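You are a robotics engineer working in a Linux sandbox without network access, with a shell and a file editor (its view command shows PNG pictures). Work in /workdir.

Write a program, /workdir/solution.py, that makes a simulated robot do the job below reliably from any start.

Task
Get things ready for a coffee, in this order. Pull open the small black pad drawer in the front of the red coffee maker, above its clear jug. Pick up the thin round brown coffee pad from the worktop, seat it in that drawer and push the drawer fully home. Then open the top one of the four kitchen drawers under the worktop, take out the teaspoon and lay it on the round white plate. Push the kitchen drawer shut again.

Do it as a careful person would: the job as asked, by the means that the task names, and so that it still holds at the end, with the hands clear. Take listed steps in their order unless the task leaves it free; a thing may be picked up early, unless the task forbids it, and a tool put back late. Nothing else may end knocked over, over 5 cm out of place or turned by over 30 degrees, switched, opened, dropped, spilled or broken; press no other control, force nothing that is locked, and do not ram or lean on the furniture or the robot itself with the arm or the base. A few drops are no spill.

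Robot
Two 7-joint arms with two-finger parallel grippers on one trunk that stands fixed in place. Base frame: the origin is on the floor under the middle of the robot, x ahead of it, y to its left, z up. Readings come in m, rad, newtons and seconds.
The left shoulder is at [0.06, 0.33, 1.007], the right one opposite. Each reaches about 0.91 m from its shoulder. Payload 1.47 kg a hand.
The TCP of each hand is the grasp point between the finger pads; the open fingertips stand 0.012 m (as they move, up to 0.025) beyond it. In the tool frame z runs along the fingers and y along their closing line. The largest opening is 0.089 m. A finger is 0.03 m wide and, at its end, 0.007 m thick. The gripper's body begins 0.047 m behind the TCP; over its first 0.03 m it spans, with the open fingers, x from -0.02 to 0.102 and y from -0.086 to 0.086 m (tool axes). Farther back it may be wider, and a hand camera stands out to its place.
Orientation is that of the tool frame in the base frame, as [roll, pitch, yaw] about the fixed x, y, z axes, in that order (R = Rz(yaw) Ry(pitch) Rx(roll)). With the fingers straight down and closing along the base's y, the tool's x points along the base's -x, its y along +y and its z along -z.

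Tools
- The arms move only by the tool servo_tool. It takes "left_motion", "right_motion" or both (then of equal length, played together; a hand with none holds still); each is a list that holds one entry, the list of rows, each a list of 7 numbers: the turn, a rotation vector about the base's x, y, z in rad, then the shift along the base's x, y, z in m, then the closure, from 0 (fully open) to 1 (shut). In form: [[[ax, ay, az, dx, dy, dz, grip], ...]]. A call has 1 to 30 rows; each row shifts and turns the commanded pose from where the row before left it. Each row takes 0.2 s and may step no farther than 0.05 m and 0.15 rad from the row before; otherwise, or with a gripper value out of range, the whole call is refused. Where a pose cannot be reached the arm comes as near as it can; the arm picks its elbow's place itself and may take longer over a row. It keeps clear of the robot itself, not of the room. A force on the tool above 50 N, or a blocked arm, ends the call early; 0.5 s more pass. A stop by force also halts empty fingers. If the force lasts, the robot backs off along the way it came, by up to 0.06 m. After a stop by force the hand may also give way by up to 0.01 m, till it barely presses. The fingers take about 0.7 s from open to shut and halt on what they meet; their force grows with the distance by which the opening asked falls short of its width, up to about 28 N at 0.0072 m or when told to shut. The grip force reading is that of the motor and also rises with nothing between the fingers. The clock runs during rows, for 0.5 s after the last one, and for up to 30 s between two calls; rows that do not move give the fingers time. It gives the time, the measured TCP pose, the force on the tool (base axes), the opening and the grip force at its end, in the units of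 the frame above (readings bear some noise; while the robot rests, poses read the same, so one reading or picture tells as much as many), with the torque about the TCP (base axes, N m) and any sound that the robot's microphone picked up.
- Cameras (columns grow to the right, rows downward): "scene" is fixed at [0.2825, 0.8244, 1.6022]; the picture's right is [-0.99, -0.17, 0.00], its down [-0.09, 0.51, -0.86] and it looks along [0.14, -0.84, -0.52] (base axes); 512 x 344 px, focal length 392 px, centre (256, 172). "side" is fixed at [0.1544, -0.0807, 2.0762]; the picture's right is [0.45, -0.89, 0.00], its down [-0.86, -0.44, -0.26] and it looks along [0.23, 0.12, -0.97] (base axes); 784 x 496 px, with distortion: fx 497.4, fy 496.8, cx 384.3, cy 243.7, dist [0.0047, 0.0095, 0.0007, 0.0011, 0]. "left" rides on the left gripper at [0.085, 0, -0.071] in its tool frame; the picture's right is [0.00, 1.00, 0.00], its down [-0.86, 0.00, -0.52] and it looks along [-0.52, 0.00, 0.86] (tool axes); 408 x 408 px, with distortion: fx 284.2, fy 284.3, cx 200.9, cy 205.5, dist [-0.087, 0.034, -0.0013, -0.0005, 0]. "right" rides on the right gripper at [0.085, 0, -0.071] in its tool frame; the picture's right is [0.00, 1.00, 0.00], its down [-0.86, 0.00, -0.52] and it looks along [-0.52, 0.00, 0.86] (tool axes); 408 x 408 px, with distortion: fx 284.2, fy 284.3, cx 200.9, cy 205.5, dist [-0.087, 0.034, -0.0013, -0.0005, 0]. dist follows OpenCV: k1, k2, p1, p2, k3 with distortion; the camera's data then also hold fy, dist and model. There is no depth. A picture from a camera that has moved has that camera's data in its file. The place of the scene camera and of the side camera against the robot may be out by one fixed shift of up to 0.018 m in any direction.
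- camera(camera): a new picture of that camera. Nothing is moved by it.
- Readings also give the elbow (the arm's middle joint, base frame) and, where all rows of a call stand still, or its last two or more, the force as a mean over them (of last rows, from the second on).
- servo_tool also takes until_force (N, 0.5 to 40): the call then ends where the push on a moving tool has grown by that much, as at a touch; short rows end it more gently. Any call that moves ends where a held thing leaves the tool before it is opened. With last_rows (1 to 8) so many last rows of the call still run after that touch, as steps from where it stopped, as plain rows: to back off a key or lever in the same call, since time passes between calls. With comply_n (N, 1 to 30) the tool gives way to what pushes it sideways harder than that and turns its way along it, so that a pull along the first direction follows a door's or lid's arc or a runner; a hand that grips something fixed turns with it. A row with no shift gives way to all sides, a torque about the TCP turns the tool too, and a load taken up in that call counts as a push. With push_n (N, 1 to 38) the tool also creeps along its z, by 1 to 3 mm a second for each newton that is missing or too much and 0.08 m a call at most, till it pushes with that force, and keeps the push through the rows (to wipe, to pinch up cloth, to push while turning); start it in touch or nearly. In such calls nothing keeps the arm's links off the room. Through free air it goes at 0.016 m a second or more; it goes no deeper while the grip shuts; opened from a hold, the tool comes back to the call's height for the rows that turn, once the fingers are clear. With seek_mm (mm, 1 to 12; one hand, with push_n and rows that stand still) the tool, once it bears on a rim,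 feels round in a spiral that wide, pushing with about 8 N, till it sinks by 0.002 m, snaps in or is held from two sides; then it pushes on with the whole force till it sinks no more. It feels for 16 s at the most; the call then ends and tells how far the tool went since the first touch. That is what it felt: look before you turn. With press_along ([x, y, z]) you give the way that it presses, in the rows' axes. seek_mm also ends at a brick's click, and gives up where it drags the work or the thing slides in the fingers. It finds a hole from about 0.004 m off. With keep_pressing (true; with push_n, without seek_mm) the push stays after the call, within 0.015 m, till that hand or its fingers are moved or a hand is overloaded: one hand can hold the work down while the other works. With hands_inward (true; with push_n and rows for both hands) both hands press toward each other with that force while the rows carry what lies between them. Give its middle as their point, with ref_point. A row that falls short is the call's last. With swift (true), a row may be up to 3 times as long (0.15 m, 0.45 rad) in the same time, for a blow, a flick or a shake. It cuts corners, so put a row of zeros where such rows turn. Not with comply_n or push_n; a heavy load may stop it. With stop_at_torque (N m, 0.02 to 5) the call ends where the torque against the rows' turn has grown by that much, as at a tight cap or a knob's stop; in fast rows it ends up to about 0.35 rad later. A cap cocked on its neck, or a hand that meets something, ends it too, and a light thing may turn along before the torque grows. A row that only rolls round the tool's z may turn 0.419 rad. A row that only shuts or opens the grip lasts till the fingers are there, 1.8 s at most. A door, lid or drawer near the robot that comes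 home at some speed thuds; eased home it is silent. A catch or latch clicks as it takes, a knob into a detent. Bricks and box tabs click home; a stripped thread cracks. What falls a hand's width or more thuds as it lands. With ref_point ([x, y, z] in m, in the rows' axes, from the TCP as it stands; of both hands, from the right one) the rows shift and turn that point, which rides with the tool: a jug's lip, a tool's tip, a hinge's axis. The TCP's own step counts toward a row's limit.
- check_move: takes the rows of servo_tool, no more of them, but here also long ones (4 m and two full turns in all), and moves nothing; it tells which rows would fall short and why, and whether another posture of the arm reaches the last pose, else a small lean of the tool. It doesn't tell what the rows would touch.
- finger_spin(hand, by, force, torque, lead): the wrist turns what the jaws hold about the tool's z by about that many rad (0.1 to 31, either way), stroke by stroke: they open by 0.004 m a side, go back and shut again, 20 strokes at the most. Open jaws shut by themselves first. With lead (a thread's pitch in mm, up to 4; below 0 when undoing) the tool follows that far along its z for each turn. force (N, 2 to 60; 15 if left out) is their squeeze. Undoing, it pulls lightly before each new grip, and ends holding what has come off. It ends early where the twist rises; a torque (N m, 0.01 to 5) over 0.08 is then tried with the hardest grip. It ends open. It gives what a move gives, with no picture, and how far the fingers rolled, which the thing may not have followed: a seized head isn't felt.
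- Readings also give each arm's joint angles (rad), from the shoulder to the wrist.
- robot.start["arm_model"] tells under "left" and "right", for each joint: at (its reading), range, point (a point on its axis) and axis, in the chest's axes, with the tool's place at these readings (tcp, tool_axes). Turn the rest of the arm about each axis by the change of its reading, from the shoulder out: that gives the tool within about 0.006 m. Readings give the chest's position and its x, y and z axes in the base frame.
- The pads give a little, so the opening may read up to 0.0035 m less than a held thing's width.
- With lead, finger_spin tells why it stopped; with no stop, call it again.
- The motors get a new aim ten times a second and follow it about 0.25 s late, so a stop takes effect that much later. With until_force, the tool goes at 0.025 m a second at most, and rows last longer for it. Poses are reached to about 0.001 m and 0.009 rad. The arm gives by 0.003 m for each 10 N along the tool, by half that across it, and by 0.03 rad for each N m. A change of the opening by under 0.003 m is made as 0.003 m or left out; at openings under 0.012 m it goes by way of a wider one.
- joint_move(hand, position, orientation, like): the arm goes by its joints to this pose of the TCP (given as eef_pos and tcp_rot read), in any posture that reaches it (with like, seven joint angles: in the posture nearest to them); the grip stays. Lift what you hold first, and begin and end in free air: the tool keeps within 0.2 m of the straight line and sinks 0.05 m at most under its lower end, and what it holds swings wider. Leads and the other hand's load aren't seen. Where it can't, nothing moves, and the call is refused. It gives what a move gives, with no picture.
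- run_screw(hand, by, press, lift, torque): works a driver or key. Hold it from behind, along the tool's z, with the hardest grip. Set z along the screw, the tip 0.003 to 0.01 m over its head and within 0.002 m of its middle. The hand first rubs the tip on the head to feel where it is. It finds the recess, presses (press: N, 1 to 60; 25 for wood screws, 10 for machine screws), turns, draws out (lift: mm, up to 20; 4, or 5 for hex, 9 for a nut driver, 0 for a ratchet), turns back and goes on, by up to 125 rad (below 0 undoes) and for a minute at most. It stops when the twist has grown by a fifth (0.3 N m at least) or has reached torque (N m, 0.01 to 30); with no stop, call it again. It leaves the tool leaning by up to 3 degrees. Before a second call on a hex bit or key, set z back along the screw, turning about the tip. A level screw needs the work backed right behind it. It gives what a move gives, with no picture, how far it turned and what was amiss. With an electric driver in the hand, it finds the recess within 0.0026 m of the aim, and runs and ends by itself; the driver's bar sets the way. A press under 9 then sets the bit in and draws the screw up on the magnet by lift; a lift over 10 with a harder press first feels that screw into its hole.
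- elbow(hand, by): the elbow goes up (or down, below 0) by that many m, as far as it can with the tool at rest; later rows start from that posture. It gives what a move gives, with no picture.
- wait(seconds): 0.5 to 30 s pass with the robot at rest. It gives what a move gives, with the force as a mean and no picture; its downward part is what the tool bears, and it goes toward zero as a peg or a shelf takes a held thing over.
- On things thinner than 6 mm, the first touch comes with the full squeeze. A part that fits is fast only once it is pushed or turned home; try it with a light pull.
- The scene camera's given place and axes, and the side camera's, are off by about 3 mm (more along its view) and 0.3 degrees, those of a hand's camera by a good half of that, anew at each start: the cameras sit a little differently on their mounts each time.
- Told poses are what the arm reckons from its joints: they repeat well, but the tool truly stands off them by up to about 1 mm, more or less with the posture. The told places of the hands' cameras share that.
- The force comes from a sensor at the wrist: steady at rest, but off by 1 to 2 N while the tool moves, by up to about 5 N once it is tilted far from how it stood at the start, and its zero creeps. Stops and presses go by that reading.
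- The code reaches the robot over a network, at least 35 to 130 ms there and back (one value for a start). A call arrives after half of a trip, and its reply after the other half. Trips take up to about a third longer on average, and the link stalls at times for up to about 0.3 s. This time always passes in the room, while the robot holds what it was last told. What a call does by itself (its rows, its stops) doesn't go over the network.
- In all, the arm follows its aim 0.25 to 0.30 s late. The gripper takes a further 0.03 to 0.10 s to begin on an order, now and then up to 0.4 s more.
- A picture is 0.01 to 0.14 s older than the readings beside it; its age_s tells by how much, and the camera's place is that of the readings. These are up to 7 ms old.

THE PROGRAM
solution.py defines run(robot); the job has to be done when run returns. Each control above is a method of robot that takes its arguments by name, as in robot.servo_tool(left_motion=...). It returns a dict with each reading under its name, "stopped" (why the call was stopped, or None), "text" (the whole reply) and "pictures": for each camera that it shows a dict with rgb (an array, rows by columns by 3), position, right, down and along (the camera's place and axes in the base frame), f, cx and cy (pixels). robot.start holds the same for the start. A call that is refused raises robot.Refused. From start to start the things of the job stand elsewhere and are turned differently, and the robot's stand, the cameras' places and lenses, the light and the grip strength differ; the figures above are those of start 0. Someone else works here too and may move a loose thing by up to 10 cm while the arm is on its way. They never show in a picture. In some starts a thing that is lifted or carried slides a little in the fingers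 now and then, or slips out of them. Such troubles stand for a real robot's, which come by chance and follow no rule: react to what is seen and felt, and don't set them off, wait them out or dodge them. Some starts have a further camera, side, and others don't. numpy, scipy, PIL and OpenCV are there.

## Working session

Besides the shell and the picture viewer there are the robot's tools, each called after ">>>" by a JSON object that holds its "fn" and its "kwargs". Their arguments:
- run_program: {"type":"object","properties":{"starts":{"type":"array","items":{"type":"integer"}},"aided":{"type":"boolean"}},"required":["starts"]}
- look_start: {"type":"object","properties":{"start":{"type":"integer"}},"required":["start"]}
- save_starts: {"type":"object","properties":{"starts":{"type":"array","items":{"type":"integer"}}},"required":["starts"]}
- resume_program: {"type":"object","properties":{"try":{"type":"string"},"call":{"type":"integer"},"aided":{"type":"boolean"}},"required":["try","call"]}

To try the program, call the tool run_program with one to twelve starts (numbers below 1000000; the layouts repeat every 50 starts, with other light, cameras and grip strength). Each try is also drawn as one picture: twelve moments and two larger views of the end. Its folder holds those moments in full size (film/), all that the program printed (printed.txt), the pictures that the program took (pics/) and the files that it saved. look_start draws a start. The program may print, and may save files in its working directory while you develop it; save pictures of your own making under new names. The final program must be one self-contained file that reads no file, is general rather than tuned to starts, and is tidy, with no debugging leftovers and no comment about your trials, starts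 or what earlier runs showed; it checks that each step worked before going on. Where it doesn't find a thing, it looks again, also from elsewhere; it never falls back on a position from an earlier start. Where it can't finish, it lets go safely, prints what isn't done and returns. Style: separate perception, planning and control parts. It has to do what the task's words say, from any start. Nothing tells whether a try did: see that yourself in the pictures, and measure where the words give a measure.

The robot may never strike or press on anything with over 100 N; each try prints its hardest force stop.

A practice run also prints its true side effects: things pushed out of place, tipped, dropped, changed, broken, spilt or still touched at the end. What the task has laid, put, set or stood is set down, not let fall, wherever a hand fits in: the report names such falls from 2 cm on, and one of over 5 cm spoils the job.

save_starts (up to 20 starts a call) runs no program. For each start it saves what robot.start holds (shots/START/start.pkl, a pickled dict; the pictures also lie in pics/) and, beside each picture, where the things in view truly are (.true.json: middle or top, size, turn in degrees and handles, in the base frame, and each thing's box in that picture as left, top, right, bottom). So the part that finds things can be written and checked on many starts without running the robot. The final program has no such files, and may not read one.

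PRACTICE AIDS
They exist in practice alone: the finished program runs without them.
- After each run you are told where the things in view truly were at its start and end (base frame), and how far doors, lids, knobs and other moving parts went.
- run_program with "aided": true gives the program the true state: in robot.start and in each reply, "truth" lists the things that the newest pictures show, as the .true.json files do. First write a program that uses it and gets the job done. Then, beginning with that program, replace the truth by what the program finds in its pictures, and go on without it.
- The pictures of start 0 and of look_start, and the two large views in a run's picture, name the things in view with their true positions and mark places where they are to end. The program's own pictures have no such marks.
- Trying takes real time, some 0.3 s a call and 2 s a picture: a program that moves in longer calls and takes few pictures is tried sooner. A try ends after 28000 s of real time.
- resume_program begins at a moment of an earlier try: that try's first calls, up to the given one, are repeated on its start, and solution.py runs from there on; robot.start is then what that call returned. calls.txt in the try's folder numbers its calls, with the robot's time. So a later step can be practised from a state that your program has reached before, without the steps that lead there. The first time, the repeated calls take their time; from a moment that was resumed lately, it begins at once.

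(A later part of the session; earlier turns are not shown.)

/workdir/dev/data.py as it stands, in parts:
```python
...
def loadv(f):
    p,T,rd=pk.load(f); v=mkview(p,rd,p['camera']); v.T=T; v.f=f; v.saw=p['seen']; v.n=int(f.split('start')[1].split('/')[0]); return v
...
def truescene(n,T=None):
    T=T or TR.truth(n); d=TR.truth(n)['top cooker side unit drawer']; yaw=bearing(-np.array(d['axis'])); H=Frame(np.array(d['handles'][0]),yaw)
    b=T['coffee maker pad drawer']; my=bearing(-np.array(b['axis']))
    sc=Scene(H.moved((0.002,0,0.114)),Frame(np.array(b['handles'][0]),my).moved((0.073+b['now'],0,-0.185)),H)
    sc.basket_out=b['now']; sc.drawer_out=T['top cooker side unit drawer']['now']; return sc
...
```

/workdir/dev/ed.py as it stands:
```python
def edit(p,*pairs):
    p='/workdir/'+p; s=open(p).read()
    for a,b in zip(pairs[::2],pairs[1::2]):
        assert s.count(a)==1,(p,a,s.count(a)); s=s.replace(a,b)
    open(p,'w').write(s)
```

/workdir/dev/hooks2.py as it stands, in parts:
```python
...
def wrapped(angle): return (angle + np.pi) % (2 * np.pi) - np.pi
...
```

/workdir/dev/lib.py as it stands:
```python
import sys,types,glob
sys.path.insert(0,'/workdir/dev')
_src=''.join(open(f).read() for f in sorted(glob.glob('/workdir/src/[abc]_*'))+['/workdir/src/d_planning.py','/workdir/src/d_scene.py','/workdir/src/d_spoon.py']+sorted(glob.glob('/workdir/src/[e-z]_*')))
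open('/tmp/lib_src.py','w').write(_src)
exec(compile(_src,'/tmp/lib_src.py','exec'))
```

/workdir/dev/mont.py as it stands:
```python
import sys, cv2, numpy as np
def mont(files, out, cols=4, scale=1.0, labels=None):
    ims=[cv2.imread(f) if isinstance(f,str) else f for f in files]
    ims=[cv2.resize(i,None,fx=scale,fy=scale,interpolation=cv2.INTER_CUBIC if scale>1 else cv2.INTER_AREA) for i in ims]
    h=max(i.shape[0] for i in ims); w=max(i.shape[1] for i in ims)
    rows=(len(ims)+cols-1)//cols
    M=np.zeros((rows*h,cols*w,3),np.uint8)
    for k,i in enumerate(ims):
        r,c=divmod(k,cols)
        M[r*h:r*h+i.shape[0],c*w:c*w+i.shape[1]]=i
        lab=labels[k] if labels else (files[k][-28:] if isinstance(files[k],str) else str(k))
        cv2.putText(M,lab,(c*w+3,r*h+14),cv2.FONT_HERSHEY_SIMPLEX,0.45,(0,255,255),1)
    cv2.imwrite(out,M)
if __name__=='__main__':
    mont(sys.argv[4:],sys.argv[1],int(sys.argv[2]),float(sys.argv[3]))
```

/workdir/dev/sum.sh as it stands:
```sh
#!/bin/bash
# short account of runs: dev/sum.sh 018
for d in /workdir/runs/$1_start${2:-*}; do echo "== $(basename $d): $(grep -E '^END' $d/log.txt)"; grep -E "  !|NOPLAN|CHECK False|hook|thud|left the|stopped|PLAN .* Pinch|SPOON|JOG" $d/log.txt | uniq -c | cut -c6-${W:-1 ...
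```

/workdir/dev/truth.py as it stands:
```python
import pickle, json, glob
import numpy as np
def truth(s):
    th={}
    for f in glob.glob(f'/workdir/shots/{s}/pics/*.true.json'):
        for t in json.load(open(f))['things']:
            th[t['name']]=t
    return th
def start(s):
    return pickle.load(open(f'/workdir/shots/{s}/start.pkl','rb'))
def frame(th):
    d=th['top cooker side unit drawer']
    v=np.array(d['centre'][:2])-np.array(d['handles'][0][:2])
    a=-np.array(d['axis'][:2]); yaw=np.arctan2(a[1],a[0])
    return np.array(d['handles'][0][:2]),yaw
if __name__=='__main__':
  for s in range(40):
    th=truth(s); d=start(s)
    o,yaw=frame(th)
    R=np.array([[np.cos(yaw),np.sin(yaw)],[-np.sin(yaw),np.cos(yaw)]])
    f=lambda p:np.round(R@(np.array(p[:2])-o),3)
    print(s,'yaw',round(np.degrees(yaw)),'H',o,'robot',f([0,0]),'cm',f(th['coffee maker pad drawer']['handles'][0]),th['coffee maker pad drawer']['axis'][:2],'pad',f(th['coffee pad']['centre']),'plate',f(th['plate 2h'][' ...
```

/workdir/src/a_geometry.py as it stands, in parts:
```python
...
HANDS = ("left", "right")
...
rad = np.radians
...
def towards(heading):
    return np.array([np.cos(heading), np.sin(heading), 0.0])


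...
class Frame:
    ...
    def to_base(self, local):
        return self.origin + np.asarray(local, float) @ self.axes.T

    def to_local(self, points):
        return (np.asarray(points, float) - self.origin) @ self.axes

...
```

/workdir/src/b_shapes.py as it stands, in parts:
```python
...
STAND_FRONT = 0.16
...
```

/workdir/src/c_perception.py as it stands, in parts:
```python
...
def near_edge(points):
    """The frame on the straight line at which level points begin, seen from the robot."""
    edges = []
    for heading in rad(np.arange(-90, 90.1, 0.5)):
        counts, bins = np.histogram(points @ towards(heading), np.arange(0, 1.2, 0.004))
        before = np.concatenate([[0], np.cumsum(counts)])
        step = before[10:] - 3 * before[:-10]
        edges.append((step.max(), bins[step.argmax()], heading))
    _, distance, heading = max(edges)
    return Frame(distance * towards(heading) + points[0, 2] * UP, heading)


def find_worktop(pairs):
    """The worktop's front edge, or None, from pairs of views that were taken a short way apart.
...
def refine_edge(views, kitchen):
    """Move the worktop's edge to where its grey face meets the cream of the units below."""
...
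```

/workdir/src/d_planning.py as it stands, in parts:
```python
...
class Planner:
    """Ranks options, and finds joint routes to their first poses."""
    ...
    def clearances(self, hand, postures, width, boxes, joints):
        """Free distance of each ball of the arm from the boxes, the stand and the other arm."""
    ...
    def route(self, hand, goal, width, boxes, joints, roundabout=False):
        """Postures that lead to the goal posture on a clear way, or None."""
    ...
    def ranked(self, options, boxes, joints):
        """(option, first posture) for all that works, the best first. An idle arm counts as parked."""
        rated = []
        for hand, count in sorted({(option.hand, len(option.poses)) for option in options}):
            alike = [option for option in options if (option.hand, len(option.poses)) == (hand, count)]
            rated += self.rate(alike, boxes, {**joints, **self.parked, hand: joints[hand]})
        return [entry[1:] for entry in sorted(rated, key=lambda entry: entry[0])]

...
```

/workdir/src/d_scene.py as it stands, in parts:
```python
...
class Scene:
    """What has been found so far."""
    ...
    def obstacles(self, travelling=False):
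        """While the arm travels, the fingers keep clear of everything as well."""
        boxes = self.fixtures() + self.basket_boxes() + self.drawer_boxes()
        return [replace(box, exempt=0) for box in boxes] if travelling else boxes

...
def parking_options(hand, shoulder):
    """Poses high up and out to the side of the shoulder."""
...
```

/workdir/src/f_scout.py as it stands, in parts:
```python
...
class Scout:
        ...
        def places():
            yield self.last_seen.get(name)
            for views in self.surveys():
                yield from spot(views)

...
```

>>> {"fn": "run_program", "kwargs": {"starts": [100,101,102,103,104,105,106,107,108,109], "aided": true}}

```text
start 100: the program ran to its end; ended at 357 s after 209 calls; force stops 0; side effects: none; picture: runs/038_start100/film.png
truly, at the start (base frame, m): coffee maker pad drawer middle [0.764, -0.05, 1.09], slid to -0.0 (shut 0.0, open 0.115); coffee pad middle [0.543, 0.052, 0.915], turned 78.0 degrees; coffee basket top [0.775, -0.05, 1.083], turned -90.0 degrees; top cooker side unit drawer middle [0.725, 0.143, 0.778], slid to 0.0 (shut 0.0, open 0.475); plate 2h top [0.577, -0.176, 0.915], turned 1.0 degrees
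truly, at the end (base frame, m): coffee maker pad drawer middle [0.764, -0.05, 1.09], slid to 0.0 (shut 0.0, open 0.115); coffee pad middle [0.776, -0.05, 1.089], turned 78.0 degrees; top cooker side unit drawer middle [0.725, 0.143, 0.778], slid to 0.0 (shut 0.0, open 0.475); teaspoon middle [0.576, -0.174, 0.926], turned -64.0 degrees; plate 2h top [0.577, -0.176, 0.915], turned 1.0 degrees
truly, parts that move: coffee maker pad drawer slides from 0 (shut) to 115 (open) mm: -0 at the start, -0 to 110.1 on the way, 0 at the end; top cooker side unit drawer slides from 0 (shut) to 475 (open) mm: 0 at the start, 0 to 351.2 on the way, 0 at the end; egg boiler switch turns from -10 (shut) to 10 (open) degrees: -10 at the start, -10 to -10 on the way, -10 at the end; coffee maker switch turns from -10 (shut) to 10 (open) degrees: -10 at the start, -10 to -10 on the way, -10 at the end; coffee maker socket switch turns from -10 (shut) to 10 (open) degrees: 10 at the start, 10 to 10 on the way, 10 at the end; toaster browning dial turns from 0 (shut) to 250 (open) degrees: 100 at the start, 100 to 100 on the way, 100 at the end; second cooker side unit drawer slides from 0 (shut) to 475 (open) mm: 0 at the start, 0 to 0 on the way, 0 at the end; toaster lever slides from 0 (shut) to 76 (open) mm: -0 at the start, -0 to -0 on the way, -0 at the end
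undone []

start 101: the program ran to its end; ended at 10 s after 9 calls; force stops 0; side effects: none; picture: runs/038_start101/film.png
truly, at the start (base frame, m): coffee maker pad drawer middle [0.54, -0.54, 1.09], slid to -0.0 (shut 0.0, open 0.115); coffee pad middle [0.542, -0.353, 0.915], turned -14.0 degrees; top cooker side unit drawer middle [0.649, -0.376, 0.778], slid to 0.0 (shut 0.0, open 0.475); plate 2h top [0.337, -0.476, 0.915], turned -132.0 degrees; plate middle [0.337, -0.476, 0.921], turned -132.0 degrees; coffee jug middle [0.533, -0.533, 0.992], turned -135.0 degrees; coffee maker switch middle [0.414, -0.612, 0.943], turned to -10.0 degrees (shut -10.0, open 10.0); coffee maker middle [0.529, -0.61, 1.035], turned -135.0 degrees
truly, at the end (base frame, m): coffee maker pad drawer middle [0.54, -0.54, 1.09], slid to -0.0 (shut 0.0, open 0.115); coffee pad middle [0.542, -0.353, 0.915], turned -14.0 degrees; top cooker side unit drawer middle [0.649, -0.376, 0.778], slid to 0.0 (shut 0.0, open 0.475); plate 2h top [0.337, -0.476, 0.915], turned -132.0 degrees; egg boiler switch middle [0.166, -0.818, 0.943], turned to -10.0 degrees (shut -10.0, open 10.0); egg boiler lid middle [0.234, -0.898, 1.023], turned -135.0 degrees; coffee maker switch middle [0.414, -0.612, 0.943], turned to -10.0 degrees (shut -10.0, open 10.0); plate middle [0.337, -0.476, 0.921], turned -132.0 degrees; coffee maker tank middle [0.493, -0.688, 1.01], turned -135.0 degrees; egg boiler middle [0.218, -0.882, 0.945], turned -135.0 degrees
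truly, parts that move: coffee maker pad drawer slides from 0 (shut) to 115 (open) mm: -0 at the start, -0 to -0 on the way, -0 at the end; top cooker side unit drawer slides from 0 (shut) to 475 (open) mm: 0 at the start, 0 to 0 on the way, 0 at the end; coffee maker switch turns from -10 (shut) to 10 (open) degrees: -10 at the start, -10 to -10 on the way, -10 at the end; egg boiler switch turns from -10 (shut) to 10 (open) degrees: -10 at the start, -10 to -10 on the way, -10 at the end
Trying to pull open the pad drawer: the left arm finds no way to the side.
Trying to pull open the pad drawer: the left arm finds no way to the side.
Trying to pull open the pad drawer: the left arm finds no way to the side.
undone ['pull open the pad drawer', 'seat the coffee pad in its drawer', 'push the pad drawer home', 'open the top kitchen drawer', 'lay the teaspoon on the plate', 'push the kitchen drawer shut']

start 102: the program ran to its end; ended at 421 s after 237 calls; force stops 0; side effects: none; picture: runs/038_start102/film.png
truly, at the start (base frame, m): coffee maker pad drawer middle [0.764, -0.05, 1.09], slid to -0.0 (shut 0.0, open 0.115); coffee pad middle [0.552, 0.072, 0.915], turned 143.0 degrees; coffee basket top [0.775, -0.05, 1.083], turned -90.0 degrees; top cooker side unit drawer middle [0.725, 0.143, 0.778], slid to 0.0 (shut 0.0, open 0.475); plate 2h top [0.6, -0.22, 0.915], turned 0.0 degrees
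truly, at the end (base frame, m): coffee maker pad drawer middle [0.764, -0.05, 1.09], slid to 0.0 (shut 0.0, open 0.115); coffee pad middle [0.774, -0.048, 1.089], turned 121.0 degrees; top cooker side unit drawer middle [0.725, 0.143, 0.778], slid to 0.0 (shut 0.0, open 0.475); teaspoon middle [0.6, -0.218, 0.927], turned 120.0 degrees; plate 2h top [0.6, -0.22, 0.915], turned 0.0 degrees
truly, parts that move: coffee maker pad drawer slides from 0 (shut) to 115 (open) mm: -0 at the start, -0 to 110.9 on the way, 0 at the end; top cooker side unit drawer slides from 0 (shut) to 475 (open) mm: 0 at the start, 0 to 348.7 on the way, 0 at the end; egg boiler switch turns from -10 (shut) to 10 (open) degrees: -10 at the start, -10 to -10 on the way, -10 at the end; coffee maker switch turns from -10 (shut) to 10 (open) degrees: -10 at the start, -10 to -10 on the way, -10 at the end; toaster browning dial turns from 0 (shut) to 250 (open) degrees: 100 at the start, 100 to 100 on the way, 100 at the end; toaster lever slides from 0 (shut) to 76 (open) mm: -0 at the start, -0 to -0 on the way, -0 at the end; coffee maker socket switch turns from -10 (shut) to 10 (open) degrees: 10 at the start, 10 to 10 on the way, 10 at the end; second cooker side unit drawer slides from 0 (shut) to 475 (open) mm: 0 at the start, 0 to 0 on the way, 0 at the end
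undone []

start 103: the program ran to its end; ended at 453 s after 271 calls; force stops 0; side effects: none; picture: runs/038_start103/film.png
truly, at the start (base frame, m): coffee maker pad drawer middle [0.858, 0.151, 1.09], slid to -0.0 (shut 0.0, open 0.115); coffee pad middle [0.651, 0.102, 0.915], turned -124.0 degrees; coffee basket top [0.866, 0.159, 1.083], turned -45.0 degrees; top cooker side unit drawer middle [0.694, 0.26, 0.778], slid to 0.0 (shut 0.0, open 0.475); plate 2h top [0.8, -0.084, 0.915], turned 45.0 degrees
truly, at the end (base frame, m): coffee maker pad drawer middle [0.859, 0.151, 1.09], slid to 0.0 (shut 0.0, open 0.115); coffee pad middle [0.868, 0.158, 1.089], turned -126.0 degrees; top cooker side unit drawer middle [0.694, 0.26, 0.778], slid to 0.0 (shut 0.0, open 0.475); teaspoon middle [0.806, -0.08, 0.926], turned -136.0 degrees; plate 2h top [0.8, -0.084, 0.915], turned 45.0 degrees; kettle lid middle [0.321, 0.767, 1.125], turned to -0.0 degrees (shut 0.0, open 82.0); mug middle [0.061, 0.716, 0.956], turned -15.0 degrees; kettle middle [0.302, 0.787, 1.024], turned 135.0 degrees; kettle base middle [0.324, 0.765, 0.921], turned 135.0 degrees
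truly, parts that move: coffee maker pad drawer slides from 0 (shut) to 115 (open) mm: -0 at the start, -0 to 111.7 on the way, 0 at the end; top cooker side unit drawer slides from 0 (shut) to 475 (open) mm: 0 at the start, 0 to 240.4 on the way, 0 at the end; kettle lid turns from 0 (shut) to 82 (open) degrees: -0 at the start, -0 to -0 on the way, -0 at the end; coffee maker switch turns from -10 (shut) to 10 (open) degrees: -10 at the start, -10 to -10 on the way, -10 at the end; toaster browning dial turns from 0 (shut) to 250 (open) degrees: 100 at the start, 100 to 100 on the way, 100 at the end; toaster cancel button slides from 0 (shut) to 2 (open) mm: -0 at the start, -0 to -0 on the way, -0 at the end; toaster lever slides from 0 (shut) to 76 (open) mm: -0 at the start, -0 to -0 on the way, -0 at the end; second cooker side unit drawer slides from 0 (shut) to 475 (open) mm: 0 at the start, 0 to 0 on the way, 0 at the end
undone []

start 104: the program ran to its end; ended at 343 s after 206 calls; force stops 0; side effects: none; picture: runs/038_start104/film.png
truly, at the start (base frame, m): coffee maker pad drawer middle [0.54, -0.54, 1.09], slid to -0.0 (shut 0.0, open 0.115); coffee pad middle [0.518, -0.358, 0.915], turned -34.0 degrees; top cooker side unit drawer middle [0.649, -0.376, 0.778], slid to 0.0 (shut 0.0, open 0.475); plate 2h top [0.325, -0.487, 0.915], turned 52.0 degrees; egg boiler switch middle [0.166, -0.818, 0.943], turned to -10.0 degrees (shut -10.0, open 10.0); egg boiler lid middle [0.234, -0.898, 1.023], turned -135.0 degrees; plate middle [0.325, -0.487, 0.921], turned 52.0 degrees; coffee maker switch middle [0.414, -0.612, 0.943], turned to -10.0 degrees (shut -10.0, open 10.0); coffee maker tank middle [0.493, -0.688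, 1.01], turned -135.0 degrees; egg boiler middle [0.218, -0.882, 0.945], turned -135.0 degrees
truly, at the end (base frame, m): coffee maker pad drawer middle [0.539, -0.54, 1.09], slid to 0.0 (shut 0.0, open 0.115); coffee pad middle [0.548, -0.545, 1.089], turned -16.0 degrees; top cooker side unit drawer middle [0.649, -0.376, 0.778], slid to 0.0 (shut 0.0, open 0.475); teaspoon middle [0.323, -0.487, 0.927], turned 44.0 degrees; plate 2h top [0.325, -0.487, 0.915], turned 52.0 degrees; egg boiler switch middle [0.166, -0.818, 0.943], turned to -10.0 degrees (shut -10.0, open 10.0); egg boiler lid middle [0.234, -0.898, 1.023], turned -135.0 degrees; plate middle [0.325, -0.487, 0.921], turned 52.0 degrees; coffee maker switch middle [0.413, -0.614, 0.943], turned to -10.0 degrees (shut -10.0, open 10.0); coffee maker tank middle [0.493, -0.689, 1.01], turned -135.0 degrees; egg boiler middle [0.218, -0.882, 0.945], turned -135.0 degrees
truly, parts that move: coffee maker pad drawer slides from 0 (shut) to 115 (open) mm: -0 at the start, -0 to 111.9 on the way, 0 at the end; top cooker side unit drawer slides from 0 (shut) to 475 (open) mm: 0 at the start, 0 to 191.1 on the way, 0 at the end; egg boiler switch turns from -10 (shut) to 10 (open) degrees: -10 at the start, -10 to -10 on the way, -10 at the end; coffee maker switch turns from -10 (shut) to 10 (open) degrees: -10 at the start, -10 to -10 on the way, -10 at the end; coffee maker socket switch turns from -10 (shut) to 10 (open) degrees: 10 at the start, 10 to 10 on the way, 10 at the end; toaster browning dial turns from 0 (shut) to 250 (open) degrees: 100 at the start, 100 to 100 on the way, 100 at the end; toaster cancel button slides from 0 (shut) to 2 (open) mm: -0 at the start, -0 to -0 on the way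, -0 at the end; toaster lever slides from 0 (shut) to 76 (open) mm: -0 at the start, -0 to -0 on the way, -0 at the end
undone []

start 105: the program ran to its end; ended at 388 s after 231 calls; force stops 0; side effects: none; picture: runs/038_start105/film.png
truly, at the start (base frame, m): coffee maker pad drawer middle [0.714, -0.1, 1.09], slid to -0.0 (shut 0.0, open 0.115); coffee pad middle [0.496, 0.017, 0.915], turned 178.0 degrees; coffee basket top [0.725, -0.1, 1.083], turned -90.0 degrees; top cooker side unit drawer middle [0.675, 0.093, 0.778], slid to 0.0 (shut 0.0, open 0.475); plate 2h top [0.532, -0.14, 0.915], turned -92.0 degrees; plate middle [0.532, -0.14, 0.921], turned -92.0 degrees; coffee pad dish middle [0.55, 0.15, 0.922], turned -90.0 degrees
truly, at the end (base frame, m): coffee maker pad drawer middle [0.714, -0.099, 1.09], slid to 0.0 (shut 0.0, open 0.115); coffee pad middle [0.719, -0.1, 1.089], turned -116.0 degrees; top cooker side unit drawer middle [0.675, 0.093, 0.778], slid to 0.0 (shut 0.0, open 0.475); teaspoon middle [0.532, -0.134, 0.926], turned -125.0 degrees; plate 2h top [0.532, -0.14, 0.915], turned -92.0 degrees
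truly, parts that move: coffee maker pad drawer slides from 0 (shut) to 115 (open) mm: -0 at the start, -0 to 110 on the way, 0 at the end; top cooker side unit drawer slides from 0 (shut) to 475 (open) mm: 0 at the start, 0 to 299.9 on the way, 0 at the end; egg boiler switch turns from -10 (shut) to 10 (open) degrees: -10 at the start, -10 to -10 on the way, -10 at the end; coffee maker switch turns from -10 (shut) to 10 (open) degrees: -10 at the start, -10 to -10 on the way, -10 at the end; coffee maker socket switch turns from -10 (shut) to 10 (open) degrees: 10 at the start, 10 to 10 on the way, 10 at the end; toaster browning dial turns from 0 (shut) to 250 (open) degrees: 100 at the start, 100 to 100 on the way, 100 at the end; toaster cancel button slides from 0 (shut) to 2 (open) mm: -0 at the start, -0 to -0 on the way, -0 at the end; toaster lever slides from 0 (shut) to 76 (open) mm: -0 at the start, -0 to -0 on the way, -0 at the end
undone []

start 106: the program ran to its end; ended at 363 s after 213 calls; force stops 0; side effects: none; picture: runs/038_start106/film.png
truly, at the start (base frame, m): coffee maker pad drawer middle [0.814, -0.05, 1.09], slid to -0.0 (shut 0.0, open 0.115); coffee pad middle [0.649, 0.086, 0.915], turned -45.0 degrees; coffee basket top [0.825, -0.05, 1.083], turned -90.0 degrees; top cooker side unit drawer middle [0.775, 0.143, 0.778], slid to 0.0 (shut 0.0, open 0.475); plate 2h top [0.62, -0.138, 0.915], turned -81.0 degrees
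truly, at the end (base frame, m): coffee maker pad drawer middle [0.814, -0.05, 1.09], slid to 0.0 (shut 0.0, open 0.115); coffee pad middle [0.827, -0.049, 1.089], turned -90.0 degrees; top cooker side unit drawer middle [0.775, 0.143, 0.778], slid to 0.0 (shut 0.0, open 0.475); teaspoon middle [0.621, -0.134, 0.926], turned -114.0 degrees; plate 2h top [0.62, -0.138, 0.915], turned -81.0 degrees
truly, parts that move: coffee maker pad drawer slides from 0 (shut) to 115 (open) mm: -0 at the start, -0 to 109.8 on the way, 0 at the end; top cooker side unit drawer slides from 0 (shut) to 475 (open) mm: 0 at the start, 0 to 401.4 on the way, 0 at the end; coffee maker switch turns from -10 (shut) to 10 (open) degrees: -10 at the start, -10 to -10 on the way, -10 at the end; toaster browning dial turns from 0 (shut) to 250 (open) degrees: 100 at the start, 100 to 100 on the way, 100 at the end; coffee maker socket switch turns from -10 (shut) to 10 (open) degrees: 10 at the start, 10 to 10 on the way, 10 at the end; toaster cancel button slides from 0 (shut) to 2 (open) mm: -0 at the start, -0 to -0 on the way, -0 at the end; toaster lever slides from 0 (shut) to 76 (open) mm: -0 at the start, -0 to -0 on the way, -0 at the end; second cooker side unit drawer slides from 0 (shut) to 475 (open) mm: 0 at the start, 0 to 0 on the way, 0 at the end
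undone []

start 107: the program ran to its end; ended at 376 s after 219 calls; force stops 0; side effects: none; picture: runs/038_start107/film.png
truly, at the start (base frame, m): coffee maker pad drawer middle [0.814, 0.0, 1.09], slid to -0.0 (shut 0.0, open 0.115); coffee pad middle [0.687, 0.125, 0.915], turned 51.0 degrees; coffee basket top [0.825, 0.0, 1.083], turned -90.0 degrees; top cooker side unit drawer middle [0.775, 0.193, 0.778], slid to 0.0 (shut 0.0, open 0.475); plate 2h top [0.615, -0.104, 0.915], turned -171.0 degrees
truly, at the end (base frame, m): coffee maker pad drawer middle [0.814, 0.0, 1.09], slid to 0.0 (shut 0.0, open 0.115); coffee pad middle [0.826, 0.0, 1.089], turned 97.0 degrees; top cooker side unit drawer middle [0.775, 0.193, 0.778], slid to 0.0 (shut 0.0, open 0.475); teaspoon middle [0.61, -0.104, 0.926], turned 46.0 degrees; plate 2h top [0.615, -0.104, 0.915], turned -171.0 degrees
truly, parts that move: coffee maker pad drawer slides from 0 (shut) to 115 (open) mm: -0 at the start, -0 to 109.8 on the way, 0 at the end; top cooker side unit drawer slides from 0 (shut) to 475 (open) mm: 0 at the start, 0 to 399.7 on the way, 0 at the end; coffee maker switch turns from -10 (shut) to 10 (open) degrees: -10 at the start, -10 to -10 on the way, -10 at the end; toaster browning dial turns from 0 (shut) to 250 (open) degrees: 100 at the start, 100 to 100 on the way, 100 at the end; toaster cancel button slides from 0 (shut) to 2 (open) mm: -0 at the start, -0 to -0 on the way, -0 at the end; toaster lever slides from 0 (shut) to 76 (open) mm: -0 at the start, -0 to -0 on the way, -0 at the end; second cooker side unit drawer slides from 0 (shut) to 475 (open) mm: 0 at the start, 0 to 0 on the way, 0 at the end; third cooker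 side unit drawer slides from 0 (shut) to 475 (open) mm: 0 at the start, 0 to 0 on the way, 0 at the end
undone []

start 108: the program ran to its end; ended at 359 s after 211 calls; force stops 0; side effects: none; picture: runs/038_start108/film.png
truly, at the start (base frame, m): coffee maker pad drawer middle [0.714, -0.05, 1.09], slid to -0.0 (shut 0.0, open 0.115); coffee pad middle [0.486, 0.077, 0.915], turned 127.0 degrees; coffee basket top [0.725, -0.05, 1.083], turned -90.0 degrees; top cooker side unit drawer middle [0.675, 0.143, 0.778], slid to 0.0 (shut 0.0, open 0.475); plate 2h top [0.507, -0.19, 0.915], turned 87.0 degrees; tongs middle [0.495, -0.675, 0.925], turned 95.0 degrees; coffee pad dish middle [0.55, 0.2, 0.922], turned -90.0 degrees
truly, at the end (base frame, m): coffee maker pad drawer middle [0.713, -0.049, 1.09], slid to 0.0 (shut 0.0, open 0.115); coffee pad middle [0.724, -0.047, 1.089], turned 82.0 degrees; top cooker side unit drawer middle [0.675, 0.143, 0.778], slid to 0.0 (shut 0.0, open 0.475); teaspoon middle [0.507, -0.206, 0.927], turned -111.0 degrees; plate 2h top [0.507, -0.19, 0.915], turned 87.0 degrees
truly, parts that move: coffee maker pad drawer slides from 0 (shut) to 115 (open) mm: -0 at the start, -0 to 109.1 on the way, 0 at the end; top cooker side unit drawer slides from 0 (shut) to 475 (open) mm: 0 at the start, 0 to 298.7 on the way, 0 at the end; egg boiler switch turns from -10 (shut) to 10 (open) degrees: -10 at the start, -10 to -10 on the way, -10 at the end; coffee maker switch turns from -10 (shut) to 10 (open) degrees: -10 at the start, -10 to -10 on the way, -10 at the end; toaster browning dial turns from 0 (shut) to 250 (open) degrees: 100 at the start, 100 to 100 on the way, 100 at the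 end; toaster cancel button slides from 0 (shut) to 2 (open) mm: -0 at the start, -0 to -0 on the way, -0 at the end; toaster lever slides from 0 (shut) to 76 (open) mm: -0 at the start, -0 to -0 on the way, -0 at the end; coffee maker socket switch turns from -10 (shut) to 10 (open) degrees: 10 at the start, 10 to 10 on the way, 10 at the end
undone []

start 109: the program ran to its end; ended at 374 s after 211 calls; force stops 0; side effects: none; picture: runs/038_start109/film.png
truly, at the start (base frame, m): coffee maker pad drawer middle [0.814, -0.1, 1.09], slid to -0.0 (shut 0.0, open 0.115); coffee pad middle [0.604, 0.04, 0.915], turned 12.0 degrees; coffee basket top [0.825, -0.1, 1.083], turned -90.0 degrees; top cooker side unit drawer middle [0.775, 0.093, 0.778], slid to 0.0 (shut 0.0, open 0.475); plate 2h top [0.65, -0.27, 0.915], turned 0.0 degrees
truly, at the end (base frame, m): coffee maker pad drawer middle [0.814, -0.1, 1.09], slid to 0.0 (shut 0.0, open 0.115); coffee pad middle [0.824, -0.098, 1.089], turned -56.0 degrees; top cooker side unit drawer middle [0.775, 0.093, 0.778], slid to 0.0 (shut 0.0, open 0.475); teaspoon middle [0.652, -0.274, 0.926], turned 126.0 degrees; plate 2h top [0.649, -0.27, 0.915], turned 0.0 degrees
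truly, parts that move: coffee maker pad drawer slides from 0 (shut) to 115 (open) mm: -0 at the start, -0 to 110.3 on the way, 0 at the end; top cooker side unit drawer slides from 0 (shut) to 475 (open) mm: 0 at the start, 0 to 398.1 on the way, 0 at the end; toaster lever slides from 0 (shut) to 76 (open) mm: -0 at the start, -0 to -0 on the way, -0 at the end; toaster browning dial turns from 0 (shut) to 250 (open) degrees: 100 at the start, 100 to 100 on the way, 100 at the end; coffee maker switch turns from -10 (shut) to 10 (open) degrees: -10 at the start, -10 to -10 on the way, -10 at the end; coffee maker socket switch turns from -10 (shut) to 10 (open) degrees: 10 at the start, 10 to 10 on the way, 10 at the end; second cooker side unit drawer slides from 0 (shut) to 475 (open) mm: 0 at the start, 0 to 0 on the way, 0 at the end; third cooker side unit drawer slides from 0 (shut) to 475 (open) mm: 0 at the start, 0 to 0 on the way, 0 at the end
undone []
```

```bash
cd /workdir; W=150 dev/sum.sh 038 | grep -v SPOON | head -70; ls runs/038_start101; cat runs/038_start101/log.txt; cat dev/data.py
```

```text
== 038_start100: END [] cpu 57
 1   PLAN left Pinch [-0.012, 0.262, 0.0, 0.0, 0.0] 0.3 free 18 cpu 44
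== 038_start101: END ['pull open the pad drawer', 'seat the coffee pad in its drawer', 'push the pad drawer home', 'open the top kitchen drawer', 'lay the teaspoon on the plate', 'push the kitchen drawer shut'] cpu 4
 1 CHECK False
 1   ! begin the left arm finds no way to the side
 1   ! maker the left arm finds no way to the side
 1   ! begin the left arm finds no way to the side
 1   ! basket the left arm finds no way to the side
 1   ! begin the left arm finds no way to the side
 1   ! maker the left arm finds no way to the side
 1   ! begin the left arm finds no way to the side
 1   ! basket the left arm finds no way to the side
      3 Trying to pull open the pad drawer: the left arm finds no way to the side.
== 038_start102: END [] cpu 65
 1   JOG 66 out 348
 1 CHECK False
 1   PLAN right Pinch [-0.012, 0.0, 0.0, 3.142, 0.0] 0.0 free 31 cpu 57
== 038_start103: END [] cpu 64
 1   JOG 143 out 247
 1 CHECK False
 1   JOG 33 out 247
 1 CHECK False
 1   PLAN right Pinch [0.005, -0.524, 0.0, 0.0, 0.0] 1.24 free 23 cpu 54
== 038_start104: END [] cpu 57
 1   JOG -14 out 190
 1 CHECK False
 1   PLAN right Pinch [0.005, -0.698, 0.0, 0.0, 0.0] 4.57 free 5 cpu 50
== 038_start105: END [] cpu 69
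 1   JOG 57 out 300
 1 CHECK False
 1   PLAN left Pinch [-0.012, 0.0, 0.0, 3.142, 0.0] 0.0 free 28 cpu 60
== 038_start106: END [] cpu 58
 1   PLAN right Pinch [-0.012, 0.0, 0.0, 0.0, 0.0] 0.0 free 48 cpu 51
== 038_start107: END [] cpu 61
 1   PLAN right Pinch [-0.012, 0.0, 0.0, 3.142, 0.0] 0.0 free 48 cpu 51
== 038_start108: END [] cpu 57
 1      slide_home l t 117.8 p [638, -49, 1102] F [-1.6, -0.1, 0.2] w 0.04 FELT heard: thud
 1   PLAN right Pinch [-0.012, 0.262, 0.0, 0.0, 0.0] 0.51 free 14 cpu 49
== 038_start109: END [] cpu 59
 1   PLAN right Pinch [-0.012, 0.0, 0.0, 3.142, 0.0] 0.0 free 44 cpu 50
01_worktop.pkl
02_worktop.pkl
03_worktop.pkl
04_worktop.pkl
calls.txt
film
film.png
log.txt
pics
printed.txt
solution.py
STEP pull open the pad drawer 1 t 0.0
   view 01_worktop.pkl left
   view 02_worktop.pkl left
   view 03_worktop.pkl right
   view 04_worktop.pkl right
CHECK False
STEP pull open the pad drawer 2 t 3.8
  ! begin the left arm finds no way to the side
  ! maker the left arm finds no way to the side
  ! begin the left arm finds no way to the side
  ! basket the left arm finds no way to the side
STEP pull open the pad drawer 3 t 3.8
  ! begin the left arm finds no way to the side
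  ! maker the left arm finds no way to the side
  ! begin the left arm finds no way to the side
  ! basket the left arm finds no way to the side
END ['pull open the pad drawer', 'seat the coffee pad in its drawer', 'push the pad drawer home', 'open the top kitchen drawer', 'lay the teaspoon on the plate', 'push the kitchen drawer shut'] cpu 4
import sys,glob,time; sys.path.insert(0,'/workdir/dev')
import numpy as np; np.set_printoptions(linewidth=200,suppress=True)
from lib import *
import truth as TR, pk
from mont import mont
def mkview(p,rd,cam):
    if cam in HANDS: v=View(p,Pose(np.array(rd[cam+'_eef_pos']),Rotation.from_euler('xyz',rd[cam+'_tcp_rot']).as_matrix()),rd[cam+'_width'])
    else: v=View(p)
    v.rgb=p['rgb']; v.cam=cam; v.rd=rd; return v
def startviews(n):
    st=TR.start(n); return {c:mkview(p,st,c) for c,p in st['pictures'].items()}
def loadv(f):
    p,T,rd=pk.load(f); v=mkview(p,rd,p['camera']); v.T=T; v.f=f; v.saw=p['seen']; v.n=int(f.split('start')[1].split('/')[0]); return v
def files(tag,runs='0[01][0-9]'):
    return sorted(f for f in glob.glob(f'/workdir/runs/{runs}_start*/*_{tag}.pkl') if int(f.split('runs/')[1][:3])>=9)
def truescene(n,T=None):
    T=T or TR.truth(n); d=TR.truth(n)['top cooker side unit drawer']; yaw=bearing(-np.array(d['axis'])); H=Frame(np.array(d['handles'][0]),yaw)
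    b=T['coffee maker pad drawer']; my=bearing(-np.array(b['axis']))
    sc=Scene(H.moved((0.002,0,0.114)),Frame(np.array(b['handles'][0]),my).moved((0.073+b['now'],0,-0.185)),H)
    sc.basket_out=b['now']; sc.drawer_out=T['top cooker side unit drawer']['now']; return sc
def bgr(v): return v.rgb[:,:,::-1].copy()
def dots(im,v,pts,col=(0,255,0)):
    for u in v.project(np.asarray(pts,float).reshape(-1,3)):
        if abs(u).max()<2000: cv2.circle(im,(int(round(u[0])),int(round(u[1]))),0,col,-1)
    return im
def grey(a,lo,hi): return cv2.cvtColor(np.clip((a-lo)/(hi-lo)*255,0,255).astype(np.uint8),cv2.COLOR_GRAY2BGR)
```

View /workdir/runs/038_start101/film.png

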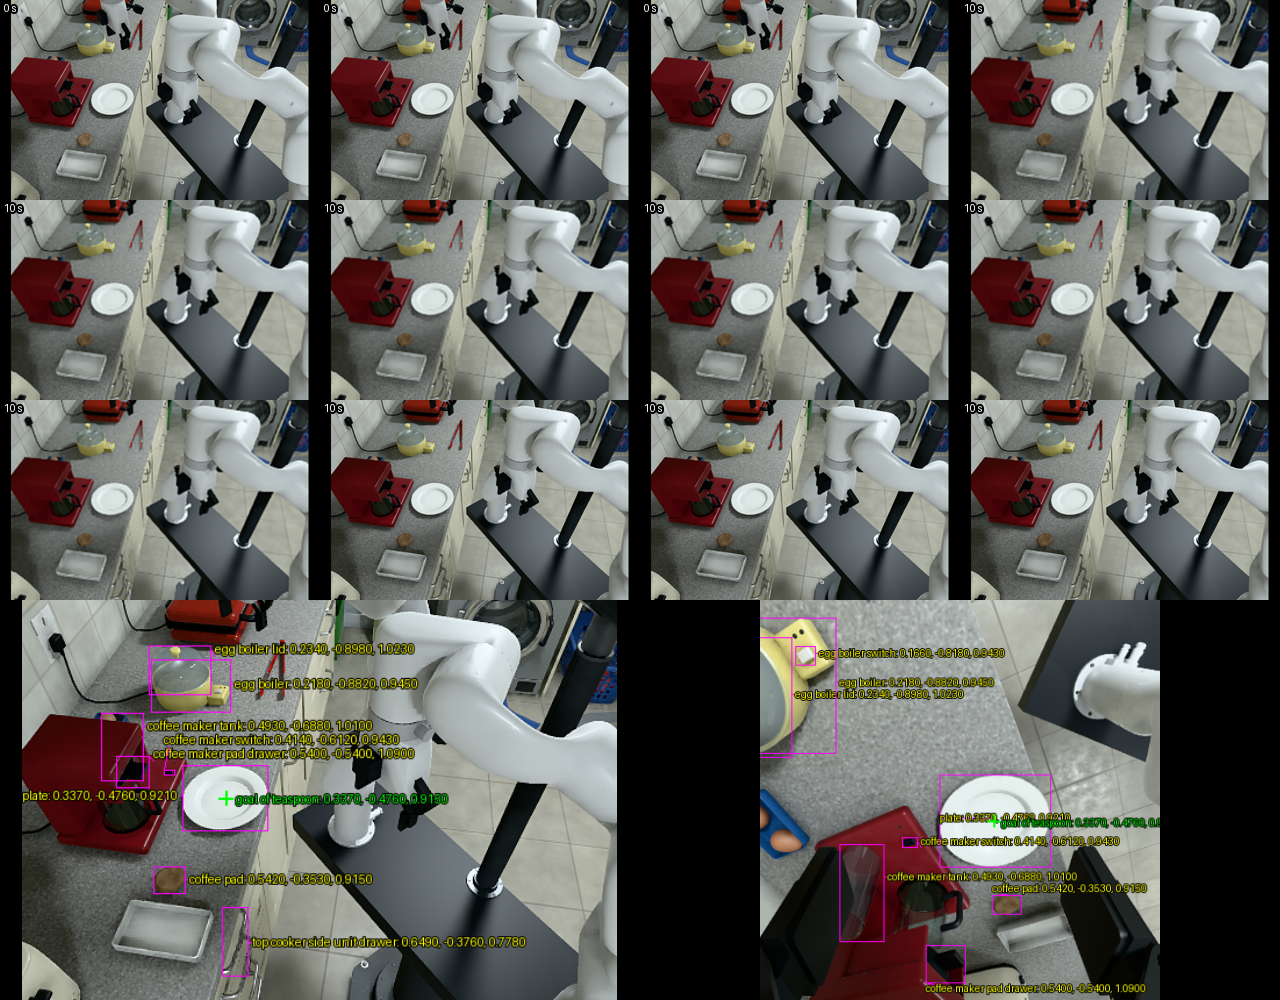

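```bash
cd /workdir; cat dev/lib.py dev/pk.py dev/fake.py; cat runs/038_start101/calls.txt | cut -c1-150; ls shots | tr '\n' ' '
```

```text
import sys,types,glob
sys.path.insert(0,'/workdir/dev')
_src=''.join(open(f).read() for f in sorted(glob.glob('/workdir/src/[abc]_*'))+['/workdir/src/d_planning.py','/workdir/src/d_scene.py','/workdir/src/d_spoon.py']+sorted(glob.glob('/workdir/src/[e-z]_*')))
open('/tmp/lib_src.py','w').write(_src)
exec(compile(_src,'/tmp/lib_src.py','exec'))
import pickle,glob,sys,cv2,numpy as np
sys.path.insert(0,'/workdir/dev')
from mont import mont
def load(f):
    r=pickle.load(open(f,"rb")); p=r[0]; p["rgb"]=p["rgb"] if p["rgb"].ndim==3 else cv2.imdecode(p["rgb"],1); p["camera"]=r[3] if len(r)>3 else None; p["seen"]=r[4] if len(r)>4 else None; p['position']=np.array(p['position'])
    return p,{t['name']:t for t in (r[1] or [])},(r[2] if len(r)>2 else None)
def bgr(p): return p['rgb'][:,:,::-1].copy()
if __name__=='__main__':
    fs=sys.argv[4:]; mont([bgr(load(f)[0]) for f in fs],sys.argv[1],int(sys.argv[2]),float(sys.argv[3]),labels=[f[-36:-4] for f in fs])
"""Kinematic stand-in for the robot, to try plans offline."""
import sys; sys.path.insert(0,'/workdir/dev')
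import truth as TR, numpy as np
from scipy.spatial.transform import Rotation
class Fake:
    class Refused(Exception): pass
    def __init__(s,n,ns):
        s.start=TR.start(n); s.start['truth']=list(TR.truth(n).values()); s.ns=ns
        s.ch={h:ns['Chain'](s.start,h) for h in ('left','right')}; s.rd=dict(s.start); s.rd['stopped']=None
    def set(s,h,q):
        t=s.ch[h].forward(q)[0]; s.rd=dict(s.rd); s.rd[h+'_joint angles']=list(q); s.rd[h+'_eef_pos']=[round(float(x),4) for x in t.position]
        s.rd[h+'_tcp_rot']=list(Rotation.from_matrix(t.axes).as_euler('xyz')); return s.rd
    def joint_move(s,hand,position,orientation,like): return s.set(hand,np.array(like))
    def check_move(s,**kw): return dict(text='ok')
    def camera(s,camera): return dict(pictures={camera:{}},truth=[])
    def servo_tool(s,**kw):
        for h in s.ch:
            if h+'_motion' in kw:
                q=np.array(s.rd[h+'_joint angles']); t=s.ch[h].forward(q)[0]; p,R=t
                for row in kw[h+'_motion'][0]:
                    p=p+row[3:6]; R=Rotation.from_rotvec(row[:3]).as_matrix()@R
                    q=s.ch[h].solve(s.ns['Pose'](p[None],R[None]),q[None],4)[0][0]
                s.set(h,q); s.rd[h+'_width']=0.089*(1-row[6])
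        return s.rd
if __name__=='__main__':
    import time,types
    m=types.ModuleType('sol'); sys.modules['sol']=m; ns=m.__dict__; exec(open('/workdir/solution.py').read(),ns)
    for n in map(int,sys.argv[1:]):
        print('=== start',n); t=time.time()
        try: ns['run'](Fake(n,ns))
        except ns['Trouble'] as e: print('TROUBLE',e)
        print('TIME',round(time.time()-t,1))
1 0.8 s servo_tool
2 0.8 s camera
3 1.8 s servo_tool
4 1.9 s camera
5 2.7 s servo_tool
6 2.8 s camera
7 3.8 s servo_tool
8 3.8 s camera
9 9.9 s joint_move
0 1 10 11 12 13 14 15 16 17 18 19 2 20 21 22 23 24 25 26 27 28 29 3 30 31 32 33 34 35 36 37 38 39 4 5 6 7 8 9 
```

>>> {"fn": "save_starts", "kwargs": {"starts": [101]}}

```text
shots/101: start.pkl, pics/000_scene.true.json, pics/000_right.true.json, pics/000_left.true.json, pics/000_side.true.json
```

```bash
cd /workdir; echo 'def wrapped(angle): return (angle + np.pi) % (2 * np.pi) - np.pi' >> dev/lib.py; cat > /tmp/p.py <<'EOF'
import sys; sys.path.insert(0,'/workdir/dev')
from data import *
vs=[loadv(f) for f in sorted(glob.glob('/workdir/runs/038_start101/*_worktop.pkl'))]
k=find_worktop([vs[:2],vs[2:]]); print(k); k=refine_edge(vs,k); print(k, np.degrees(k.heading)); print(truescene(101).kitchen, truescene(101).kitchen.to_local(k.origin))
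st=TR.start(101); pl=Planner(st); sc=Scene(k)
J={h:np.array(vs[-1].rd[h+'_joint angles']) for h in HANDS}; print(J, vs[-1].rd['left_eef_pos'], vs[-1].rd['right_eef_pos'])
B=sc.obstacles(travelling=True)
for h in HANDS:
    print(h,'now',np.round(pl.clearances(h,J[h],0.089,B,J),3))
    r=pl.ranked(parking_options(h,pl.chains[h].shoulder),B,J); print(len(r))
    for o,q in r[:8]: print(np.round(q,2), pl.route(h,q,0.089,B,J))
EOF
python3 /tmp/p.py
```

```text
Frame(origin=array([0.       , 0.       , 0.9051511]), heading=np.float64(0.3665191429188092))
Frame(origin=array([0.       , 0.       , 0.9051511]), heading=np.float64(0.3665191429188092)) 21.0
Frame(origin=array([ 0.47541421, -0.20241421,  0.91      ]), heading=-0.7853981633974483) [-0.47929708 -0.19304015 -0.0048489 ]
{'left': array([ 0.965,  0.077,  0.129,  1.025, -0.012,  2.04 , -2.054]), 'right': array([-1.002, -0.627,  0.234,  1.531,  0.175,  2.218,  2.435])} [0.2587, -0.0414, 1.2728] [0.2395, -0.3996, 1.2949]
left now [ 0.095  0.095  0.095  0.095  0.106  0.106  0.106  0.106  0.117  0.123  0.088  0.101  0.102  0.112  0.091  0.095  0.094  0.105  0.072  0.077  0.076  0.086  0.054  0.058  0.058  0.068  0.035  0.04
  0.04   0.051  0.017  0.023  0.024  0.034 -0.001  0.007  0.008  0.019  0.07   0.07   0.054  0.054  0.039  0.039  0.12   0.125  0.133  0.114  0.132  0.109  0.113  0.097  0.079  0.062 -0.016 -0.007
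 -0.018 -0.024 -0.031 -0.052 -0.034 -0.024  0.012  0.03  -0.041]
0
right now [0.155 0.179 0.142 0.163 0.161 0.185 0.152 0.173 0.167 0.19  0.14  0.203 0.152 0.203 0.156 0.181 0.178 0.205 0.147 0.171 0.169 0.193 0.14  0.162 0.161 0.183 0.135 0.154 0.154 0.173 0.131 0.147 0.149
 0.165 0.129 0.142 0.144 0.158 0.124 0.132 0.119 0.127 0.115 0.124 0.225 0.251 0.23  0.255 0.235 0.259 0.229 0.229 0.213 0.198 0.13  0.139 0.128 0.122 0.115 0.122 0.114 0.082 0.071 0.084 0.054]
62
[-1.3  -0.36  0.05  1.5   0.02  2.    1.55] [array([-1.29596221, -0.36137089,  0.04689695,  1.49803314,  0.01823067,  2.00440304,  1.54845709])]
[-0.88 -0.37 -0.22  1.5  -0.09  2.01  1.68] [array([-0.87869638, -0.37399519, -0.21563822,  1.49676593, -0.08648094,  2.00937395,  1.67624455])]
[-0.83 -0.38 -0.24  1.5  -0.1   2.01  1.69] [array([-0.83112148, -0.37800056, -0.24460667,  1.49634781, -0.09898684,  2.01099233,  1.6915194 ])]
[-1.58 -0.38  0.22  1.5   0.09  2.01  1.46] [array([-1.58012561, -0.3751153 ,  0.2245449 ,  1.49659279,  0.0902116 ,  2.00986257,  1.46059658])]
[-1.73 -0.39  0.32  1.49  0.13  2.02  1.41] [array([-1.73388387, -0.39070063,  0.31639403,  1.49490946,  0.13165055,  2.01629786,  1.4099546 ])]
[-1.27 -0.36  0.03  1.5   0.01  2.   -1.58] [array([-1.26844099, -0.36079993,  0.02941338,  1.49790384,  0.01140441,  2.00422087, -1.58483638])]
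[-1.29 -0.36  0.04  1.5   0.02  2.   -1.59] [array([-1.29033201, -0.36107394,  0.04331583,  1.49787439,  0.01682206,  2.00432834, -1.59144465])]
[-0.46 -0.43 -0.45  1.49 -0.2   2.03  1.82] [array([-0.46358208, -0.42976999, -0.45207253,  1.49052095, -0.20485599,  2.0335311 ,  1.82109688])]
```

```bash
cd /workdir; cat > /tmp/t2.py <<'EOF'
import sys; sys.path.insert(0,'/workdir/dev')
from ed import edit
edit('src/c_perception.py','''    edges = []
    for heading in rad(np.arange(-90, 90.1, 0.5)):
        counts, bins = np.histogram(points @ towards(heading), np.arange(0, 1.2, 0.004))
        before = np.concatenate([[0], np.cumsum(counts)])
        step = before[10:] - 3 * before[:-10]
        edges.append((step.max(), bins[step.argmax()], heading))
''','''    places, edges = np.arange(STAND_FRONT, 1.2, 0.004), []
    for heading in rad(np.arange(-90, 90.1, 0.5)):
        before = np.searchsorted(np.sort(points @ towards(heading)), places)
        step = before[10:] - 3 * before[:-10]
        edges.append((step.max(), places[step.argmax()], heading))
''')
EOF
python3 /tmp/t2.py; cat > dev/wt.py <<'EOF'
import sys; sys.path.insert(0,'/workdir/dev')
from data import *
import os
for d in sorted(glob.glob('/workdir/runs/'+sys.argv[1]+'_start*')):
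    fs=sorted(glob.glob(d+'/*_worktop.pkl'))[:4]
    if len(fs)<4: continue
    try: vs=[loadv(f) for f in fs]
    except Exception as e: continue
    n=vs[0].n; T=truescene(n%50).kitchen
    k=find_worktop([vs[:2],vs[2:]])
    if k is None: print(d[-12:],'NONE'); continue
    k2=refine_edge(vs,k)
    def err(k):
        p=T.to_local(k.to_base((0,k.to_local(T.origin)[1],0))); return int(p[0]*1000),int(p[2]*1000),round(np.degrees(wrapped(k.heading-T.heading)),1)
    e=err(k2)
    print(d.split('/')[-1],round(np.degrees(T.heading)),err(k),e,'BAD' if abs(e[0])>10 or abs(e[1])>8 or abs(e[2])>1.5 else '')
EOF
(timeout 550 python3 dev/wt.py '03[3-8]' > /tmp/w1 &  timeout 550 python3 dev/wt.py '0[12][0-9]' > /tmp/w2; wait); wc -l /tmp/w1 /tmp/w2; grep -E "BAD|NONE|101" /tmp/w1 /tmp/w2 | sed 's/np.float64//g'; grep -v " 0 (" /tmp/w1 | sed 's/np.float64//g' | head -30
```

```text
  43 /tmp/w1
  23 /tmp/w2
  66 total
/tmp/w1:036_start37 0 (-5, -11, (0.0)) (6, -11, (-0.1)) BAD
/tmp/w1:038_start101 -45 (4, -4, (-1.0)) (4, -4, (-0.4)) 
/tmp/w1:038_start105 0 (-5, -14, (0.0)) (5, -14, (0.2)) BAD
037_start32 -45 (-10, 0, (1.0)) (-2, 0, (-0.2)) 
037_start35 -45 (-5, -1, (1.0)) (3, -1, (0.1)) 
037_start51 -45 (-8, -1, (0.5)) (0, -1, (0.1)) 
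037_start53 45 (-15, 3, (-1.0)) (-5, 3, (-0.3)) 
037_start54 -45 (-5, -4, (0.5)) (0, -4, (-0.2)) 
038_start101 -45 (4, -4, (-1.0)) (4, -4, (-0.4)) 
038_start103 45 (-12, 0, (-0.5)) (-1, 0, (-0.4)) 
038_start104 -45 (-11, -2, (1.0)) (2, -2, (-0.3)) 
```

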